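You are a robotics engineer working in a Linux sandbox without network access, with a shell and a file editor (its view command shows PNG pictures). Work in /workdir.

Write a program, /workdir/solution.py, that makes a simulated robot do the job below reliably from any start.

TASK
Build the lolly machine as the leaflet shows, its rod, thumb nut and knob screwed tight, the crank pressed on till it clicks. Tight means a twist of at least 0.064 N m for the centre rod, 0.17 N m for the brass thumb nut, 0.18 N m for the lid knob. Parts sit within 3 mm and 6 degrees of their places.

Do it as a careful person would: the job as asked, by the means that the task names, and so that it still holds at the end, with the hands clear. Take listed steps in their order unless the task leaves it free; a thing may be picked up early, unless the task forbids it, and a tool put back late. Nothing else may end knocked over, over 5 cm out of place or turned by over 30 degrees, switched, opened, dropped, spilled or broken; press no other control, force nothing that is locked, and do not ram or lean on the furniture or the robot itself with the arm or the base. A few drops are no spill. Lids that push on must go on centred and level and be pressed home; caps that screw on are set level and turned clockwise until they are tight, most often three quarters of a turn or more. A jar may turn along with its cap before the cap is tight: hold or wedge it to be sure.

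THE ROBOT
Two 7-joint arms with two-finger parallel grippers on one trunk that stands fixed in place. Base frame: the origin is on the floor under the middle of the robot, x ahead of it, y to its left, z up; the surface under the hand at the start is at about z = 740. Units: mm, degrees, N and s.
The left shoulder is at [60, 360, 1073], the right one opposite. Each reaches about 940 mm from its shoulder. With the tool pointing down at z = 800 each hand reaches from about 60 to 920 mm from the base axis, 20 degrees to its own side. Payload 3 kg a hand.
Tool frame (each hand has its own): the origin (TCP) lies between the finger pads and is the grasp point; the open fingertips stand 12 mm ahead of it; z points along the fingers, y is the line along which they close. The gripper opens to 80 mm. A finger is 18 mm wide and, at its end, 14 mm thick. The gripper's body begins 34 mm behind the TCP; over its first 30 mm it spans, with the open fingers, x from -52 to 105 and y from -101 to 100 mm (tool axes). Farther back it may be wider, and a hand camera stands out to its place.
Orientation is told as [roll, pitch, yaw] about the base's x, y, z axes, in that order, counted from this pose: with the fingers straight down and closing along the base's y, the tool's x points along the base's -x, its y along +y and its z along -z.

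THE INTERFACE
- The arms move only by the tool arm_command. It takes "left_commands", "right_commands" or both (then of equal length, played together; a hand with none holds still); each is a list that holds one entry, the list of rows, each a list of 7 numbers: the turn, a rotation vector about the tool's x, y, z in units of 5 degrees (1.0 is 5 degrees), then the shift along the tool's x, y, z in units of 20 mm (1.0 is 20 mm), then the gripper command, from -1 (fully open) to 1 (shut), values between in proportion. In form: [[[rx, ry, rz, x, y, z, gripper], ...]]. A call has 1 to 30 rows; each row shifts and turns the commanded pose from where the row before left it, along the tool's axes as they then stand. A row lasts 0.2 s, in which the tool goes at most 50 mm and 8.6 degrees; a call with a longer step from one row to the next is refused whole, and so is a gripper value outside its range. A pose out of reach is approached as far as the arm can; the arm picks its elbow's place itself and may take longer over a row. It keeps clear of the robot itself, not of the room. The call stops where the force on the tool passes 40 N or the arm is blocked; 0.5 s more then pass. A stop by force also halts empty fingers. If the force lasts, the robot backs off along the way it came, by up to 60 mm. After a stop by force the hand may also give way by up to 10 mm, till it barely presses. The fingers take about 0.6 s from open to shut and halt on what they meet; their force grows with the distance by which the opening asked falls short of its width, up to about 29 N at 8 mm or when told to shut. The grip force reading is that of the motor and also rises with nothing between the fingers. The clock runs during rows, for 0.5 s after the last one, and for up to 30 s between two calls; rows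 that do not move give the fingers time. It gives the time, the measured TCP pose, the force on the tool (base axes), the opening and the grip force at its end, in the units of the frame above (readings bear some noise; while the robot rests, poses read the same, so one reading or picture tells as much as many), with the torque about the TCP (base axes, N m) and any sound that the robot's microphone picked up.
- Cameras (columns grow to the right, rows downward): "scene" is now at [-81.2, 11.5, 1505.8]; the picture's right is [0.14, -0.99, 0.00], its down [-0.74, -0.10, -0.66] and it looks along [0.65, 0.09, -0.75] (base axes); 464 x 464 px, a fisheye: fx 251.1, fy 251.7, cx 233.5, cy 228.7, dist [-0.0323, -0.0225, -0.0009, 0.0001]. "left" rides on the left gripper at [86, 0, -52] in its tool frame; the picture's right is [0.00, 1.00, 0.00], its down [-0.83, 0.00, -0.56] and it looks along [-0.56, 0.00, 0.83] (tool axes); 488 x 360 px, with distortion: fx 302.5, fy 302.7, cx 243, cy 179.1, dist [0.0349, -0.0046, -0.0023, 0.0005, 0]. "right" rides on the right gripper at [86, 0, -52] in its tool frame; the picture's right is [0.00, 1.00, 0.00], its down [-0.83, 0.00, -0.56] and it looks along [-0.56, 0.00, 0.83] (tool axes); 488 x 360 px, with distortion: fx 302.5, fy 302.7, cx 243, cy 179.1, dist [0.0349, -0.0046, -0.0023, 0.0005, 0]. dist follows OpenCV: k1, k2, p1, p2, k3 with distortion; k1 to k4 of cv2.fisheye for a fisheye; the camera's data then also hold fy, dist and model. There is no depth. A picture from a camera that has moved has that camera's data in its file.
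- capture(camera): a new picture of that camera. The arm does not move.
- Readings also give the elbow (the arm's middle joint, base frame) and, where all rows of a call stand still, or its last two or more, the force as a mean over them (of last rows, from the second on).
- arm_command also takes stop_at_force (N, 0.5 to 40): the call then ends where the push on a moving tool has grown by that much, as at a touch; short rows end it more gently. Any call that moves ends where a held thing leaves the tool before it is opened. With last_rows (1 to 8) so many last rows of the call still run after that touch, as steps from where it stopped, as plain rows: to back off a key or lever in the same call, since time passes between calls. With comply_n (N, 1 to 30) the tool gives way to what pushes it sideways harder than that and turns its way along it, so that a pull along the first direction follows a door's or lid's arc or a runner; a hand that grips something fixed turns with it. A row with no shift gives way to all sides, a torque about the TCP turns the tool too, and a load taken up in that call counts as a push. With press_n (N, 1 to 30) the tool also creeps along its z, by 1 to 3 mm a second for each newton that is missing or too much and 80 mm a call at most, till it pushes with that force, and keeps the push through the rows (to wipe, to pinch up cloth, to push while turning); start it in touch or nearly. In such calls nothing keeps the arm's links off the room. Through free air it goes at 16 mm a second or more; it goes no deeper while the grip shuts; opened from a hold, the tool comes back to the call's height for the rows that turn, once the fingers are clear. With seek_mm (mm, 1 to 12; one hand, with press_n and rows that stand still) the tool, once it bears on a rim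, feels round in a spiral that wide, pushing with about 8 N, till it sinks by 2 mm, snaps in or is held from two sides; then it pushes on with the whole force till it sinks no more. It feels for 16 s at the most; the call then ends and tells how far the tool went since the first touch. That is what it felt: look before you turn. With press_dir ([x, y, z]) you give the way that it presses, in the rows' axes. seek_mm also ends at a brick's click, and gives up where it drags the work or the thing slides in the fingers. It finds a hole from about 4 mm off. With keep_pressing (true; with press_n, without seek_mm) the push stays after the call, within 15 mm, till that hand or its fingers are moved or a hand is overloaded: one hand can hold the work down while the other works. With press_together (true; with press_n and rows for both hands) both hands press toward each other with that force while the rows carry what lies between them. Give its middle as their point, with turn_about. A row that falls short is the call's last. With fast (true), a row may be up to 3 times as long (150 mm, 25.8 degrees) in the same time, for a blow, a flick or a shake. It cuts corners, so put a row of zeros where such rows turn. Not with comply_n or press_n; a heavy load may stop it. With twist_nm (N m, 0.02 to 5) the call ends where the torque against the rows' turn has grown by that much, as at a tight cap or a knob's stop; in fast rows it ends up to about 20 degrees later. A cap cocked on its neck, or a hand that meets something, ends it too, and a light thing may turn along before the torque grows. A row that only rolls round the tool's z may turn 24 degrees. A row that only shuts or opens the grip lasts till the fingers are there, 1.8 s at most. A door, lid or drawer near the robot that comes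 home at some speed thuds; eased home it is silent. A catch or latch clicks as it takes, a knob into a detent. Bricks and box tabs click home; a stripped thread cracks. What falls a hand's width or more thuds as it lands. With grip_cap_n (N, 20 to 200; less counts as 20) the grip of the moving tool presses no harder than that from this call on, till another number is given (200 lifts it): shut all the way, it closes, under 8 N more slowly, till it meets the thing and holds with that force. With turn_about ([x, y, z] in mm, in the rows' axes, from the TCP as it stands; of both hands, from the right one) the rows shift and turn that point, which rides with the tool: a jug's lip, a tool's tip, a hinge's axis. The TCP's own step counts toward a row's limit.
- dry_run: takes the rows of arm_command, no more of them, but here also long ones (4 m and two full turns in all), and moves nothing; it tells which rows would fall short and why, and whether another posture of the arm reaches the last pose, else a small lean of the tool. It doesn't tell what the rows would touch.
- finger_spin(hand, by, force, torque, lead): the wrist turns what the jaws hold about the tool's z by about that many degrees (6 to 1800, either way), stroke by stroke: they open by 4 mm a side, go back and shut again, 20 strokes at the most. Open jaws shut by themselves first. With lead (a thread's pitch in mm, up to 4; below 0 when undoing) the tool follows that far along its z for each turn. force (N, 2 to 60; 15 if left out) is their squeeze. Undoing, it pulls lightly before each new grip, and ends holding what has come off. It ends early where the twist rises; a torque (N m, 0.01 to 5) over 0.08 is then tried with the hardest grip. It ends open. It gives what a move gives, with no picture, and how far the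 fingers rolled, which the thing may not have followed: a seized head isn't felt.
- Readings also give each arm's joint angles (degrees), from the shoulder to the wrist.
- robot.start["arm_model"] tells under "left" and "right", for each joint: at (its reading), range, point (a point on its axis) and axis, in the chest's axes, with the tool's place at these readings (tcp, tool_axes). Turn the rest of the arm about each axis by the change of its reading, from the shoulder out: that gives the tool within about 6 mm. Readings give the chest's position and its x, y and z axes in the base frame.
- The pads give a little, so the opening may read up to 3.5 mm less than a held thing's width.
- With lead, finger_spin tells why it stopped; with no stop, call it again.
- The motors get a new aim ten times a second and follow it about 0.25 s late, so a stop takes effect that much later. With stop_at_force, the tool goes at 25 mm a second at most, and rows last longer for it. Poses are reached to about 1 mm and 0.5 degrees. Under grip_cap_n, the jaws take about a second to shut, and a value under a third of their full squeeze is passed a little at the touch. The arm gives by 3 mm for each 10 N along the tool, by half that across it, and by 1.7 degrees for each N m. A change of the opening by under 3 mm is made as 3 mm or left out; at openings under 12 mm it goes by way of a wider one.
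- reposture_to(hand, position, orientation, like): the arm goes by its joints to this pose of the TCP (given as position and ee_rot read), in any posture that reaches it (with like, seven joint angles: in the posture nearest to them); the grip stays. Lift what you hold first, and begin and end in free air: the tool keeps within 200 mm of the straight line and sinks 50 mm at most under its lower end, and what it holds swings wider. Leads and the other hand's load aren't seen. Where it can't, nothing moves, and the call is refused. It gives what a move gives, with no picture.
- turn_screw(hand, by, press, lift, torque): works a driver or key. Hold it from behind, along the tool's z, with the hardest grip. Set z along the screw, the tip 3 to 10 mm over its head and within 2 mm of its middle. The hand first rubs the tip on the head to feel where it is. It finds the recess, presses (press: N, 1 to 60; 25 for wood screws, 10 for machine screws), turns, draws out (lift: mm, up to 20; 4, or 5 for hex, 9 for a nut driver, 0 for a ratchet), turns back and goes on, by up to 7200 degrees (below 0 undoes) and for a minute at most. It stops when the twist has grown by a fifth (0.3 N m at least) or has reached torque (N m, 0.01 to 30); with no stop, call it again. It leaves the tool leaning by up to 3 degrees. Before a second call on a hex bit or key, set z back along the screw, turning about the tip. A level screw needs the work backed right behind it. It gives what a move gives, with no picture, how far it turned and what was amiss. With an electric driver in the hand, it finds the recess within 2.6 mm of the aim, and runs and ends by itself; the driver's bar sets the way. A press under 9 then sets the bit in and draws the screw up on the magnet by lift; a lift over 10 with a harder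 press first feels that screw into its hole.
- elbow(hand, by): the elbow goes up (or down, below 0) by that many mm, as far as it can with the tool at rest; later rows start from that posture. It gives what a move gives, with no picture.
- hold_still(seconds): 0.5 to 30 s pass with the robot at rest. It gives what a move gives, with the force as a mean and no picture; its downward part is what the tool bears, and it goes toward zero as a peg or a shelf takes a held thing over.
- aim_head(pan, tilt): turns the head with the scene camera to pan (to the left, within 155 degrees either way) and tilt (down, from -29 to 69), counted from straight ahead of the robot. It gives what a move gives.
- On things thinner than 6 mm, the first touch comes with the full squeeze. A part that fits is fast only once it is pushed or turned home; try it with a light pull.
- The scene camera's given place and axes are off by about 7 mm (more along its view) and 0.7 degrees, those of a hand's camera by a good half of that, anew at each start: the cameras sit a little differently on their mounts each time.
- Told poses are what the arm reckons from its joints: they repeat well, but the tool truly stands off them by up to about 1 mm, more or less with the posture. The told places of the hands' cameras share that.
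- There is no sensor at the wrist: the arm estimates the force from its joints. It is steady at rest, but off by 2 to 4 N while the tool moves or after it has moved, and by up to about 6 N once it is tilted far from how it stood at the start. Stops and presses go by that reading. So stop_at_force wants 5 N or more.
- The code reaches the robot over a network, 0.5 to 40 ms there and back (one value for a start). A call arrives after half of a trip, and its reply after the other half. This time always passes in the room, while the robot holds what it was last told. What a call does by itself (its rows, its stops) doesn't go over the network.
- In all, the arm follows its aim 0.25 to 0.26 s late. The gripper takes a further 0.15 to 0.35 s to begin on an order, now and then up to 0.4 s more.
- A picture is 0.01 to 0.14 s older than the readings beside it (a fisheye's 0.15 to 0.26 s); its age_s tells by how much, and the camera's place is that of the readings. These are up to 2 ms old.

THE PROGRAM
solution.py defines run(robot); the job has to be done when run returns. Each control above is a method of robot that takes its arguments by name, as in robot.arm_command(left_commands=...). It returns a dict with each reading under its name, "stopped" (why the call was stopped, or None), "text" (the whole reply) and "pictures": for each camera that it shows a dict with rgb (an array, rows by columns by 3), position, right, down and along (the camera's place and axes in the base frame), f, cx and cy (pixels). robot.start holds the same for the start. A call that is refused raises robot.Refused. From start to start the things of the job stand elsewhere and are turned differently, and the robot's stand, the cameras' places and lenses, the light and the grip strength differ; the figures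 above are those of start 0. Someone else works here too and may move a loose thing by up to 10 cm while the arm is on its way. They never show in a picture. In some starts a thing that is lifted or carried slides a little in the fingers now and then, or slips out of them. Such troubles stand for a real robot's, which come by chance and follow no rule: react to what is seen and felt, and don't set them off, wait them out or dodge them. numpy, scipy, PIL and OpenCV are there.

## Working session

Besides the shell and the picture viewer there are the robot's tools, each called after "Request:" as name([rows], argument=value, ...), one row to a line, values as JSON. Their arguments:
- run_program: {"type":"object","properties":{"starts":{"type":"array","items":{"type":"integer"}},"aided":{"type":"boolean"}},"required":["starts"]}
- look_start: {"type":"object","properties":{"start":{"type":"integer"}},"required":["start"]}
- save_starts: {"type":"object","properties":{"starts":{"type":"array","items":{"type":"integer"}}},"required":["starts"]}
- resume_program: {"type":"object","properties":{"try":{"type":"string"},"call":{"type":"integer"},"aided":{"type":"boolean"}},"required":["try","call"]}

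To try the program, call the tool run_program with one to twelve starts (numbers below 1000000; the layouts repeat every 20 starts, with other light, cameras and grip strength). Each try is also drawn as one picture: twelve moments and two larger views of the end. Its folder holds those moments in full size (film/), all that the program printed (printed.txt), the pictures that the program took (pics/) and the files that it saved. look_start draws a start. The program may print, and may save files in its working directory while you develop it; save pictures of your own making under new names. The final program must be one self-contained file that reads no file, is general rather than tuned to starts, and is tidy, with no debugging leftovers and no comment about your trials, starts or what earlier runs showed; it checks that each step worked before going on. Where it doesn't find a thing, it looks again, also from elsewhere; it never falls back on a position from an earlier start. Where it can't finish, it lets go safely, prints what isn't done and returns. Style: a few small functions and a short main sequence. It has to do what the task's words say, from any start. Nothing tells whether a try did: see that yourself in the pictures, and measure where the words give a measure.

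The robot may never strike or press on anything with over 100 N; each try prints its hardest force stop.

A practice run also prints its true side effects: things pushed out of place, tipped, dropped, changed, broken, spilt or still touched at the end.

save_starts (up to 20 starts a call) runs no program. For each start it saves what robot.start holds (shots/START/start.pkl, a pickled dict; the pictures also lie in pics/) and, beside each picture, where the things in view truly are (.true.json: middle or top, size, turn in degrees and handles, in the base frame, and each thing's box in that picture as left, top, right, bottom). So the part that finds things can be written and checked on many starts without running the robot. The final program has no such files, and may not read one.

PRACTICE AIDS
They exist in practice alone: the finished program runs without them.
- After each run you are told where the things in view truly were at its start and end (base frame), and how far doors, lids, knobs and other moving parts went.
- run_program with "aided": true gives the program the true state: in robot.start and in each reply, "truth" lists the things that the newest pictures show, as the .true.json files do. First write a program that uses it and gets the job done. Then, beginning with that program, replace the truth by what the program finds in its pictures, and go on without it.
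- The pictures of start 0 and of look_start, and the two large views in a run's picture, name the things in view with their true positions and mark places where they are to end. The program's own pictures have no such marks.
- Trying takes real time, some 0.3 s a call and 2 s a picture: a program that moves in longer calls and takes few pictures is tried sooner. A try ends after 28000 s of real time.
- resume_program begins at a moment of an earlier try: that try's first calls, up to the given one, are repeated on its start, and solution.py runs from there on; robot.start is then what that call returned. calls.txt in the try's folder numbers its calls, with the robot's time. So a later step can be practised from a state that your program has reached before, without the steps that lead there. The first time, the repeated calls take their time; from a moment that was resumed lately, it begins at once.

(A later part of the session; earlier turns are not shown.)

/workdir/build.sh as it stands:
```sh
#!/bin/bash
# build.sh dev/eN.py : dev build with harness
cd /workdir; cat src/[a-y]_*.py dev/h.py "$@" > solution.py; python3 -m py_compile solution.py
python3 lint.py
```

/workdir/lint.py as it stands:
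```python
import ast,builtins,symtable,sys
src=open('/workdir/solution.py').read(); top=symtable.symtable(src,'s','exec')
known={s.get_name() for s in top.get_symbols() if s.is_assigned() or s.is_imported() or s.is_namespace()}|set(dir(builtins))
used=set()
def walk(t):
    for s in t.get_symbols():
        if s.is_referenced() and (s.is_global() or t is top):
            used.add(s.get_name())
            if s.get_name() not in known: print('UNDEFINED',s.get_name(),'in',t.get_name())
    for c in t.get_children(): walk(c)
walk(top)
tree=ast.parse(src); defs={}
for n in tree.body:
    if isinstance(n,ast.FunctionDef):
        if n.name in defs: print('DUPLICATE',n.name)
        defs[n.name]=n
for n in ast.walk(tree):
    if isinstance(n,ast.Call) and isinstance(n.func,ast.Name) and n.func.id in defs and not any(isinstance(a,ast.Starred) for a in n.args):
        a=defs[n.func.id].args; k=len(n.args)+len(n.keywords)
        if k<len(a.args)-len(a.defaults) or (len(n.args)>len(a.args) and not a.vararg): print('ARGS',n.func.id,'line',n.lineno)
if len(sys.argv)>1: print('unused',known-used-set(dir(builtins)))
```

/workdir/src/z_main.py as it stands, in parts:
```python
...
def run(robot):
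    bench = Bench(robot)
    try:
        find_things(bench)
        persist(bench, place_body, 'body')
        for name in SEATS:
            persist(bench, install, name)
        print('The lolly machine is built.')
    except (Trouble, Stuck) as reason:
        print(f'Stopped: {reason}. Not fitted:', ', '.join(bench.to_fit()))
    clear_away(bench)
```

Request:
run_program(starts=[309,310,312,313,314,315,316,317,318,319,320,321])

```text
start 309: the program ran to its end; ended at 1506 s after 849 calls; force stops 0; side effects: none; picture: runs/058_start309/film.png
truly, at the start (base frame, mm): lolly machine body middle [572.0, -66.0, 798.0], turned -170.0 degrees; catch dish middle [338.0, 343.0, 749.0], turned -113.0 degrees; chute plate middle [465.0, 126.0, 752.0], turned 94.0 degrees; coin mechanism middle [406.0, 293.0, 771.0], turned -92.0 degrees; feed bowl middle [671.0, 369.0, 757.0], turned 134.0 degrees; portion rotor middle [662.0, 223.0, 750.0], turned -48.0 degrees; rotor guard middle [543.0, 403.0, 749.0], turned -176.0 degrees; globe seat middle [666.0, -277.0, 748.0], turned 48.0 degrees; clear globe middle [490.0, -427.0, 790.0], turned 123.0 degrees; globe top plate middle [564.0, -229.0, 749.0], turned -70.0 degrees; domed lid middle [646.0, 101.0, 756.0], turned 3.0 degrees; centre rod middle [412.0, 207.0, 838.0], turned -92.0 degrees; lid knob middle [573.0, 129.0, 751.0], turned 11.0 degrees; timber parts holder middle [415.0, 302.0, 757.0], turned -92.0 degrees; lolly machine leaflet middle [910.0, 248.0, 873.0], turned -84.0 degrees
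truly, at the end (base frame, mm): lolly machine body middle [577.0, -71.0, 798.0], turned -169.0 degrees; catch dish middle [565.0, -13.0, 757.0], turned -11.0 degrees; chute plate middle [571.0, -37.0, 780.0], turned -169.0 degrees; coin mechanism middle [570.0, -36.0, 817.0], turned -169.0 degrees; feed bowl middle [582.0, -97.0, 861.0], turned -151.0 degrees; portion rotor middle [582.0, -97.0, 859.0], turned 69.0 degrees; rotor guard middle [582.0, -97.0, 877.0], turned 73.0 degrees; globe seat middle [582.0, -96.0, 881.0], turned -145.0 degrees; clear globe middle [582.0, -96.0, 932.0], turned -106.0 degrees; globe top plate middle [582.0, -97.0, 984.0], turned 46.0 degrees; domed lid middle [582.0, -97.0, 996.0], turned -16.0 degrees; crank handle middle [567.0, -21.0, 811.0], turned -169.0 degrees; centre rod middle [582.0, -97.0, 937.0], turned 57.0 degrees; brass thumb nut middle [582.0, -97.0, 1000.0], turned 116.0 degrees; lid knob middle [582.0, -97.0, 1023.0], turned 110.0 degrees; timber parts holder middle [415.0, 303.0, 757.0], turned -92.0 degrees
The lolly machine is built.

start 310: the program ran to its end; ended at 1448 s after 782 calls; force stops 0; side effects: none; picture: runs/058_start310/film.png
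truly, at the start (base frame, mm): lolly machine body middle [811.0, 85.0, 798.0], turned 84.0 degrees; catch dish middle [444.0, 173.0, 749.0], turned -175.0 degrees; chute plate middle [638.0, 326.0, 752.0], turned -82.0 degrees; coin mechanism middle [409.0, 381.0, 771.0], turned -103.0 degrees; feed bowl middle [556.0, 163.0, 757.0], turned -90.0 degrees; portion rotor middle [448.0, 19.0, 750.0], turned 118.0 degrees; rotor guard middle [626.0, 54.0, 749.0], turned -148.0 degrees; globe seat middle [834.0, -76.0, 748.0], turned 23.0 degrees; clear globe middle [684.0, -270.0, 790.0], turned 107.0 degrees; globe top plate middle [411.0, -76.0, 749.0], turned 95.0 degrees; domed lid middle [672.0, -103.0, 756.0], turned 150.0 degrees; crank handle middle [655.0, 393.0, 748.0], turned -62.0 degrees; centre rod middle [398.0, 296.0, 838.0], turned -103.0 degrees; brass thumb nut middle [556.0, -52.0, 747.0], turned 97.0 degrees; timber parts holder middle [420.0, 389.0, 757.0], turned -103.0 degrees; lolly machine leaflet middle [882.0, 468.0, 873.0], turned -89.0 degrees
truly, at the end (base frame, mm): lolly machine body middle [698.0, 190.0, 798.0], turned 179.0 degrees; catch dish middle [699.0, 250.0, 757.0], turned -39.0 degrees; chute plate middle [698.0, 225.0, 780.0], turned 179.0 degrees; coin mechanism middle [698.0, 226.0, 817.0], turned 179.0 degrees; feed bowl middle [697.0, 163.0, 861.0], turned -92.0 degrees; portion rotor middle [697.0, 164.0, 859.0], turned -63.0 degrees; rotor guard middle [697.0, 163.0, 877.0], turned -178.0 degrees; globe seat middle [697.0, 163.0, 881.0], turned 36.0 degrees; clear globe middle [696.0, 163.0, 932.0], turned -162.0 degrees; domed lid middle [696.0, 163.0, 996.0], turned -165.0 degrees; crank handle middle [698.0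, 241.0, 811.0], turned 179.0 degrees; centre rod middle [698.0, 163.0, 937.0], turned 105.0 degrees; lid knob middle [698.0, 163.0, 1023.0], turned 118.0 degrees; timber parts holder middle [420.0, 389.0, 757.0], turned -103.0 degrees
The lolly machine is built.

start 312: the program ran to its end; ended at 1550 s after 875 calls; force stops 0; side effects: none; picture: runs/058_start312/film.png
truly, at the start (base frame, mm): lolly machine body middle [583.0, 88.0, 798.0], turned -96.0 degrees; catch dish middle [573.0, 252.0, 749.0], turned 5.0 degrees; chute plate middle [436.0, 75.0, 752.0], turned -126.0 degrees; coin mechanism middle [373.0, 276.0, 771.0], turned -90.0 degrees; feed bowl middle [655.0, 264.0, 757.0], turned -23.0 degrees; portion rotor middle [658.0, -47.0, 750.0], turned 62.0 degrees; rotor guard middle [618.0, 397.0, 749.0], turned -72.0 degrees; globe seat middle [597.0, -344.0, 748.0], turned -151.0 degrees; clear globe middle [499.0, -153.0, 790.0], turned 166.0 degrees; globe top plate middle [812.0, -188.0, 749.0], turned -63.0 degrees; domed lid middle [785.0, -33.0, 756.0], turned 110.0 degrees; crank handle middle [658.0, 187.0, 748.0], turned -3.0 degrees; centre rod middle [380.0, 191.0, 838.0], turned -90.0 degrees; brass thumb nut middle [381.0, -20.0, 747.0], turned -101.0 degrees; lid knob middle [478.0, -19.0, 751.0], turned 59.0 degrees; timber parts holder middle [381.0, 286.0, 757.0], turned -90.0 degrees
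truly, at the end (base frame, mm): lolly machine body middle [599.0, 95.0, 798.0], turned -149.0 degrees; catch dish middle [568.0, 145.0, 757.0], turned 66.0 degrees; coin mechanism middle [580.0, 125.0, 817.0], turned -149.0 degrees; feed bowl middle [612.0, 72.0, 861.0], turned 139.0 degrees; portion rotor middle [613.0, 72.0, 859.0], turned -110.0 degrees; rotor guard middle [613.0, 72.0, 877.0], turned 83.0 degrees; globe seat middle [613.0, 72.0, 881.0], turned 60.0 degrees; clear globe middle [613.0, 72.0, 932.0], turned -177.0 degrees; domed lid middle [613.0, 73.0, 996.0], turned 82.0 degrees; crank handle middle [572.0, 138.0, 811.0], turned -149.0 degrees; centre rod middle [613.0, 72.0, 937.0], turned -13.0 degrees; lid knob middle [613.0, 72.0, 1023.0], turned -20.0 degrees
The lolly machine is built.

start 313: the program ran to its end; ended at 1454 s after 784 calls; force stops 0; side effects: none; picture: runs/058_start313/film.png
truly, at the start (base frame, mm): lolly machine body middle [547.0, 131.0, 798.0], turned -2.0 degrees; catch dish middle [423.0, -107.0, 749.0], turned 97.0 degrees; chute plate middle [386.0, 418.0, 752.0], turned 96.0 degrees; coin mechanism middle [402.0, 232.0, 771.0], turned -80.0 degrees; feed bowl middle [557.0, 410.0, 757.0], turned 148.0 degrees; portion rotor middle [691.0, 154.0, 750.0], turned -88.0 degrees; rotor guard middle [663.0, 434.0, 749.0], turned 179.0 degrees; globe seat middle [382.0, 36.0, 748.0], turned -148.0 degrees; clear globe middle [670.0, -297.0, 790.0], turned -75.0 degrees; globe top plate middle [571.0, -127.0, 749.0], turned -151.0 degrees; domed lid middle [712.0, 4.0, 756.0], turned -106.0 degrees; crank handle middle [655.0, 291.0, 748.0], turned -13.0 degrees; centre rod middle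 [425.0, 149.0, 838.0], turned -80.0 degrees; brass thumb nut middle [576.0, -47.0, 747.0], turned 74.0 degrees; lid knob middle [675.0, -108.0, 751.0], turned 176.0 degrees; timber parts holder middle [409.0, 243.0, 757.0], turned -80.0 degrees
truly, at the end (base frame, mm): lolly machine body middle [552.0, 170.0, 798.0], turned 163.0 degrees; catch dish middle [570.0, 227.0, 757.0], turned 118.0 degrees; chute plate middle [562.0, 203.0, 780.0], turned 163.0 degrees; coin mechanism middle [563.0, 204.0, 817.0], turned 163.0 degrees; feed bowl middle [545.0, 143.0, 861.0], turned 54.0 degrees; portion rotor middle [545.0, 143.0, 859.0], turned 153.0 degrees; rotor guard middle [545.0, 144.0, 877.0], turned -4.0 degrees; globe seat middle [545.0, 143.0, 881.0], turned -44.0 degrees; clear globe middle [545.0, 145.0, 932.0], turned -2.0 degrees; domed lid middle [545.0, 145.0, 996.0], turned -167.0 degrees; crank handle middle [567.0, 219.0, 811.0], turned 163.0 degrees; centre rod middle [545.0, 144.0, 937.0], turned 89.0 degrees; lid knob middle [545.0, 144.0, 1023.0], turned -10.0 degrees
The lolly machine is built.

start 314: the program ran to its end; ended at 2358 s after 1294 calls; force stops 0; side effects: none; picture: runs/058_start314/film.png
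truly, at the start (base frame, mm): lolly machine body middle [515.0, -107.0, 798.0], turned 117.0 degrees; catch dish middle [578.0, 174.0, 749.0], turned 173.0 degrees; chute plate middle [568.0, 95.0, 752.0], turned -52.0 degrees; coin mechanism middle [393.0, 186.0, 771.0], turned -101.0 degrees; feed bowl middle [682.0, 269.0, 757.0], turned 153.0 degrees; portion rotor middle [700.0, 3.0, 750.0], turned -26.0 degrees; rotor guard middle [510.0, 309.0, 749.0], turned -130.0 degrees; globe seat middle [357.0, -435.0, 748.0], turned 49.0 degrees; clear globe middle [658.0, -480.0, 790.0], turned -166.0 degrees; globe top plate middle [477.0, -397.0, 749.0], turned 128.0 degrees; domed lid middle [626.0, -298.0, 756.0], turned 77.0 degrees; centre rod middle [385.0, 101.0, 838.0], turned -101.0 degrees; brass thumb nut middle [681.0, -67.0, 747.0], turned -37.0 degrees; lid knob middle [367.0, -69.0, 751.0], turned -105.0 degrees; timber parts holder middle [403.0, 194.0, 757.0], turned -101.0 degrees; lolly machine leaflet middle [907.0, 124.0, 873.0], turned -88.0 degrees
truly, at the end (base frame, mm): lolly machine body middle [543.0, -75.0, 798.0], turned -44.0 degrees; catch dish middle [502.0, -118.0, 757.0], turned 115.0 degrees; coin mechanism middle [518.0, -101.0, 817.0], turned -44.0 degrees; feed bowl middle [561.0, -55.0, 861.0], turned 106.0 degrees; portion rotor middle [561.0, -56.0, 859.0], turned 90.0 degrees; rotor guard middle [561.0, -55.0, 877.0], turned 97.0 degrees; globe seat middle [561.0, -55.0, 881.0], turned 172.0 degrees; clear globe middle [561.0, -56.0, 932.0], turned -122.0 degrees; domed lid middle [561.0, -56.0, 996.0], turned 124.0 degrees; centre rod middle [561.0, -55.0, 937.0], turned -116.0 degrees; lid knob middle [561.0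, -55.0, 1023.0], turned 9.0 degrees
The lolly machine is built.

start 315: the program ran to its end; ended at 1445 s after 822 calls; force stops 0; side effects: none; picture: runs/058_start315/film.png
truly, at the start (base frame, mm): lolly machine body middle [511.0, -135.0, 798.0], turned -86.0 degrees; catch dish middle [674.0, -48.0, 749.0], turned 155.0 degrees; chute plate middle [614.0, 80.0, 752.0], turned 12.0 degrees; coin mechanism middle [420.0, 197.0, 771.0], turned -104.0 degrees; feed bowl middle [705.0, 187.0, 757.0], turned 54.0 degrees; portion rotor middle [754.0, -158.0, 750.0], turned 61.0 degrees; rotor guard middle [553.0, 187.0, 749.0], turned -123.0 degrees; globe seat middle [384.0, 20.0, 748.0], turned -30.0 degrees; clear globe middle [498.0, -477.0, 790.0], turned 99.0 degrees; globe top plate middle [327.0, -444.0, 749.0], turned 149.0 degrees; domed lid middle [544.0, -350.0, 756.0], turned -30.0 degrees; crank handle middle [585.0, 19.0, 748.0], turned 50.0 degrees; centre rod middle [407.0, 113.0, 838.0], turned -104.0 degrees; lid knob middle [543.0, -255.0, 751.0], turned 34.0 degrees; timber parts holder middle [431.0, 205.0, 757.0], turned -104.0 degrees; lolly machine leaflet middle [905.0, 133.0, 873.0], turned -105.0 degrees
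truly, at the end (base frame, mm): lolly machine body middle [516.0, -133.0, 798.0], turned -85.0 degrees; catch dish middle [457.0, -138.0, 757.0], turned -73.0 degrees; chute plate middle [482.0, -136.0, 780.0], turned -85.0 degrees; coin mechanism middle [480.0, -136.0, 817.0], turned -85.0 degrees; feed bowl middle [543.0, -130.0, 861.0], turned -4.0 degrees; portion rotor middle [542.0, -131.0, 859.0], turned -115.0 degrees; rotor guard middle [542.0, -130.0, 877.0], turned -164.0 degrees; globe seat middle [542.0, -129.0, 881.0], turned -56.0 degrees; clear globe middle [543.0, -130.0, 932.0], turned 67.0 degrees; globe top plate middle [543.0, -130.0, 984.0], turned 65.0 degrees; domed lid middle [543.0, -130.0, 996.0], turned 5.0 degrees; crank handle middle [465.0, -138.0, 811.0], turned -85.0 degrees; centre rod middle [543.0, -131.0, 937.0], turned -130.0 degrees; brass thumb nut middle [543.0, -131.0, 1000.0], turned -93.0 degrees; lid knob middle [543.0, -131.0, 1023.0], turned 53.0 degrees
The lolly machine is built.

start 316: the program ran to its end; ended at 1431 s after 821 calls; force stops 0; side effects: none; picture: runs/058_start316/film.png
truly, at the start (base frame, mm): lolly machine body middle [636.0, -106.0, 798.0], turned 93.0 degrees; catch dish middle [565.0, 58.0, 749.0], turned 53.0 degrees; chute plate middle [626.0, 202.0, 752.0], turned 162.0 degrees; coin mechanism middle [407.0, 157.0, 771.0], turned -77.0 degrees; feed bowl middle [508.0, 394.0, 757.0], turned 85.0 degrees; portion rotor middle [286.0, -28.0, 750.0], turned -33.0 degrees; rotor guard middle [608.0, 332.0, 749.0], turned 95.0 degrees; globe seat middle [383.0, -222.0, 748.0], turned -23.0 degrees; clear globe middle [742.0, -308.0, 790.0], turned -105.0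 degrees; globe top plate middle [427.0, -350.0, 749.0], turned -139.0 degrees; domed lid middle [548.0, -250.0, 756.0], turned 158.0 degrees; crank handle middle [419.0, 433.0, 748.0], turned 128.0 degrees; centre rod middle [435.0, 76.0, 838.0], turned -77.0 degrees; lid knob middle [453.0, -80.0, 751.0], turned -151.0 degrees; lolly machine leaflet middle [843.0, 173.0, 873.0], turned -92.0 degrees; timber parts holder middle [413.0, 169.0, 757.0], turned -77.0 degrees
truly, at the end (base frame, mm): lolly machine body middle [635.0, -73.0, 798.0], turned -134.0 degrees; catch dish middle [592.0, -32.0, 757.0], turned -140.0 degrees; coin mechanism middle [609.0, -48.0, 817.0], turned -134.0 degrees; feed bowl middle [654.0, -92.0, 861.0], turned -156.0 degrees; portion rotor middle [654.0, -92.0, 859.0], turned 24.0 degrees; rotor guard middle [655.0, -91.0, 877.0], turned 21.0 degrees; globe seat middle [655.0, -92.0, 881.0], turned 7.0 degrees; clear globe middle [654.0, -91.0, 932.0], turned 121.0 degrees; globe top plate middle [654.0, -92.0, 984.0], turned -110.0 degrees; domed lid middle [654.0, -91.0, 996.0], turned 9.0 degrees; centre rod middle [654.0, -92.0, 937.0], turned 76.0 degrees; lid knob middle [654.0, -92.0, 1023.0], turned -11.0 degrees
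The lolly machine is built.

start 317: the program ran to its end; ended at 1700 s after 969 calls; force stops 0; side effects: none; picture: runs/058_start317/film.png
truly, at the start (base frame, mm): lolly machine body middle [668.0, 20.0, 798.0], turned -161.0 degrees; catch dish middle [404.0, 51.0, 749.0], turned -12.0 degrees; chute plate middle [569.0, 368.0, 752.0], turned -74.0 degrees; coin mechanism middle [452.0, 303.0, 771.0], turned -93.0 degrees; feed bowl middle [581.0, 459.0, 757.0], turned 92.0 degrees; portion rotor middle [539.0, 212.0, 750.0], turned 95.0 degrees; rotor guard middle [740.0, 202.0, 749.0], turned 87.0 degrees; globe seat middle [796.0, -163.0, 748.0], turned 165.0 degrees; clear globe middle [660.0, -364.0, 790.0], turned -95.0 degrees; globe top plate middle [354.0, -170.0, 749.0], turned 33.0 degrees; domed lid middle [457.0, -227.0, 756.0], turned 24.0 degrees; centre rod middle [455.0, 218.0, 838.0], turned -93.0 degrees; timber parts holder middle [461.0, 313.0, 757.0], turned -93.0 degrees
truly, at the end (base frame, mm): lolly machine body middle [674.0, 20.0, 798.0], turned -162.0 degrees; catch dish middle [655.0, 77.0, 757.0], turned 66.0 degrees; feed bowl middle [682.0, -5.0, 861.0], turned -131.0 degrees; portion rotor middle [682.0, -5.0, 859.0], turned -66.0 degrees; rotor guard middle [682.0, -5.0, 877.0], turned 177.0 degrees; globe seat middle [682.0, -4.0, 881.0], turned 52.0 degrees; clear globe middle [682.0, -3.0, 932.0], turned -33.0 degrees; domed lid middle [683.0, -4.0, 996.0], turned -163.0 degrees; centre rod middle [682.0, -6.0, 937.0], turned -113.0 degrees; lid knob middle [682.0, -6.0, 1023.0], turned 112.0 degrees; timber parts holder middle [460.0, 313.0, 757.0], turned -93.0 degrees
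The lolly machine is built.

start 318: the program ran to its end; ended at 1494 s after 794 calls; force stops 1, the hardest at 40 N; side effects: none; picture: runs/058_start318/film.png
truly, at the start (base frame, mm): lolly machine body middle [589.0, 87.0, 798.0], turned -90.0 degrees; catch dish middle [696.0, 479.0, 749.0], turned -59.0 degrees; chute plate middle [425.0, 155.0, 752.0], turned 14.0 degrees; coin mechanism middle [424.0, 360.0, 771.0], turned -91.0 degrees; feed bowl middle [552.0, 456.0, 757.0], turned 73.0 degrees; portion rotor middle [654.0, 203.0, 750.0], turned -149.0 degrees; rotor guard middle [687.0, 338.0, 749.0], turned -64.0 degrees; globe seat middle [572.0, -47.0, 748.0], turned 118.0 degrees; clear globe middle [709.0, -289.0, 790.0], turned 32.0 degrees; globe top plate middle [427.0, -244.0, 749.0], turned -66.0 degrees; domed lid middle [416.0, -91.0, 756.0], turned -83.0 degrees; crank handle middle [578.0, 253.0, 748.0], turned -145.0 degrees; centre rod middle [431.0, 274.0, 838.0], turned -91.0 degrees; brass thumb nut middle [367.0, 64.0, 747.0], turned -80.0 degrees; lid knob middle [555.0, -130.0, 751.0], turned -109.0 degrees; timber parts holder middle [433.0, 369.0, 757.0], turned -91.0 degrees
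truly, at the end (base frame, mm): lolly machine body middle [590.0, 89.0, 798.0], turned -92.0 degrees; catch dish middle [531.0, 91.0, 757.0], turned 89.0 degrees; coin mechanism middle [554.0, 90.0, 817.0], turned -92.0 degrees; feed bowl middle [617.0, 88.0, 861.0], turned -112.0 degrees; portion rotor middle [618.0, 87.0, 859.0], turned -17.0 degrees; rotor guard middle [617.0, 88.0, 877.0], turned 54.0 degrees; globe seat middle [617.0, 88.0, 881.0], turned 129.0 degrees; clear globe middle [616.0, 89.0, 932.0], turned 90.0 degrees; domed lid middle [616.0, 88.0, 996.0], turned 111.0 degrees; centre rod middle [617.0, 88.0, 937.0], turned -105.0 degrees; lid knob middle [617.0, 88.0, 1023.0], turned -131.0 degrees; timber parts holder middle [433.0, 369.0, 757.0], turned -91.0 degrees
The lolly machine is built.

start 319: the program ran to its end; ended at 1761 s after 949 calls; force stops 0; side effects: none; picture: runs/058_start319/film.png
truly, at the start (base frame, mm): lolly machine body middle [688.0, -52.0, 798.0], turned 85.0 degrees; catch dish middle [559.0, 367.0, 749.0], turned -28.0 degrees; chute plate middle [683.0, 225.0, 752.0], turned 66.0 degrees; coin mechanism middle [376.0, 200.0, 771.0], turned -64.0 degrees; feed bowl middle [375.0, 25.0, 757.0], turned -69.0 degrees; portion rotor middle [611.0, 100.0, 750.0], turned -32.0 degrees; rotor guard middle [507.0, 465.0, 749.0], turned -60.0 degrees; globe seat middle [483.0, -405.0, 748.0], turned -76.0 degrees; clear globe middle [584.0, -291.0, 790.0], turned -169.0 degrees; globe top plate middle [503.0, -72.0, 749.0], turned 76.0 degrees; domed lid middle [710.0, -387.0, 756.0], turned 130.0 degrees; crank handle middle [475.0, 45.0, 748.0], turned -103.0 degrees; centre rod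 middle [420.0, 126.0, 838.0], turned -64.0 degrees; brass thumb nut middle [824.0, -149.0, 747.0], turned 114.0 degrees; lid knob middle [444.0, -235.0, 751.0], turned 124.0 degrees; timber parts holder middle [379.0, 212.0, 757.0], turned -64.0 degrees
truly, at the end (base frame, mm): lolly machine body middle [628.0, -4.0, 798.0], turned -74.0 degrees; catch dish middle [570.0, -20.0, 757.0], turned 84.0 degrees; coin mechanism middle [593.0, -14.0, 817.0], turned -74.0 degrees; feed bowl middle [654.0, 4.0, 861.0], turned -130.0 degrees; portion rotor middle [654.0, 3.0, 859.0], turned 98.0 degrees; rotor guard middle [654.0, 4.0, 877.0], turned 120.0 degrees; globe seat middle [654.0, 4.0, 881.0], turned 117.0 degrees; clear globe middle [653.0, 3.0, 932.0], turned 26.0 degrees; domed lid middle [654.0, 3.0, 996.0], turned -5.0 degrees; crank handle middle [579.0, -18.0, 811.0], turned -74.0 degrees; centre rod middle [654.0, 3.0, 937.0], turned 107.0 degrees; lid knob middle [654.0, 3.0, 1023.0], turned 103.0 degrees
The lolly machine is built.

start 320: the program ran to its end; ended at 1485 s after 878 calls; force stops 0; side effects: none; picture: runs/058_start320/film.png
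truly, at the start (base frame, mm): lolly machine body middle [476.0, 20.0, 798.0], turned -58.0 degrees; catch dish middle [497.0, 468.0, 749.0], turned -68.0 degrees; chute plate middle [622.0, 211.0, 752.0], turned 173.0 degrees; coin mechanism middle [475.0, 291.0, 771.0], turned -92.0 degrees; feed bowl middle [622.0, 395.0, 757.0], turned -34.0 degrees; portion rotor middle [748.0, -17.0, 750.0], turned 176.0 degrees; rotor guard middle [701.0, 242.0, 749.0], turned 65.0 degrees; globe seat middle [387.0, -187.0, 748.0], turned 73.0 degrees; clear globe middle [507.0, -395.0, 790.0], turned 104.0 degrees; globe top plate middle [617.0, -169.0, 749.0], turned -135.0 degrees; domed lid middle [372.0, -322.0, 756.0], turned 22.0 degrees; crank handle middle [641.0, -6.0, 748.0], turned 41.0 degrees; centre rod middle [480.0, 205.0, 838.0], turned -92.0 degrees; brass thumb nut middle [664.0, -86.0, 747.0], turned 147.0 degrees; lid knob middle [543.0, -134.0, 751.0], turned 8.0 degrees; timber parts holder middle [483.0, 300.0, 757.0], turned -92.0 degrees
truly, at the end (base frame, mm): lolly machine body middle [489.0, 24.0, 798.0], turned -30.0 degrees; catch dish middle [459.0, -27.0, 757.0], turned -76.0 degrees; chute plate middle [472.0, -6.0, 780.0], turned -30.0 degrees; coin mechanism middle [471.0, -7.0, 817.0], turned -30.0 degrees; feed bowl middle [503.0, 48.0, 861.0], turned 130.0 degrees; portion rotor middle [504.0, 47.0, 859.0], turned 57.0 degrees; rotor guard middle [504.0, 47.0, 877.0], turned -24.0 degrees; globe seat middle [503.0, 47.0, 881.0], turned 29.0 degrees; clear globe middle [503.0, 46.0, 932.0], turned -124.0 degrees; domed lid middle [503.0, 46.0, 996.0], turned -125.0 degrees; crank handle middle [464.0, -20.0, 811.0], turned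 -30.0 degrees; centre rod middle [503.0, 47.0, 937.0], turned 27.0 degrees; lid knob middle [503.0, 47.0, 1023.0], turned -138.0 degrees
The lolly machine is built.

start 321: the program ran to its end; ended at 1620 s after 976 calls; force stops 0; side effects: none; picture: runs/058_start321/film.png
truly, at the start (base frame, mm): lolly machine body middle [601.0, -7.0, 798.0], turned -88.0 degrees; catch dish middle [432.0, 166.0, 749.0], turned -12.0 degrees; chute plate middle [513.0, 469.0, 752.0], turned -124.0 degrees; coin mechanism middle [496.0, 248.0, 771.0], turned -90.0 degrees; feed bowl middle [680.0, 503.0, 757.0], turned -4.0 degrees; portion rotor middle [640.0, 181.0, 750.0], turned -3.0 degrees; rotor guard middle [732.0, 221.0, 749.0], turned -27.0 degrees; globe seat middle [645.0, -444.0, 748.0], turned 151.0 degrees; clear globe middle [492.0, -156.0, 790.0], turned -135.0 degrees; globe top plate middle [820.0, -109.0, 749.0], turned 73.0 degrees; domed lid middle [743.0, 20.0, 756.0], turned -93.0 degrees; crank handle middle [432.0, 391.0, 748.0], turned -43.0 degrees; centre rod middle [504.0, 163.0, 838.0], turned -90.0 degrees; brass thumb nut middle [620.0, -285.0, 747.0], turned -82.0 degrees; lid knob middle [667.0, -132.0, 751.0], turned 133.0 degrees; timber parts holder middle [504.0, 258.0, 757.0], turned -90.0 degrees
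truly, at the end (base frame, mm): lolly machine body middle [542.0, 53.0, 798.0], turned -64.0 degrees; catch dish middle [489.0, 27.0, 757.0], turned 22.0 degrees; coin mechanism middle [510.0, 37.0, 817.0], turned -64.0 degrees; feed bowl middle [566.0, 64.0, 861.0], turned -26.0 degrees; portion rotor middle [566.0, 65.0, 859.0], turned -52.0 degrees; rotor guard middle [566.0, 65.0, 877.0], turned -49.0 degrees; globe seat middle [567.0, 64.0, 881.0], turned 24.0 degrees; clear globe middle [566.0, 64.0, 932.0], turned -19.0 degrees; globe top plate middle [566.0, 64.0, 984.0], turned -167.0 degrees; domed lid middle [566.0, 64.0, 996.0], turned 128.0 degrees; crank handle middle [497.0, 30.0, 811.0], turned -64.0 degrees; centre rod middle [567.0, 64.0, 937.0], turned -94.0 degrees; brass thumb nut middle [567.0, 64.0, 1000.0], turned 129.0 degrees; lid knob middle [567.0, 64.0, 1023.0], turned -33.0 degrees
The lolly machine is built.
```

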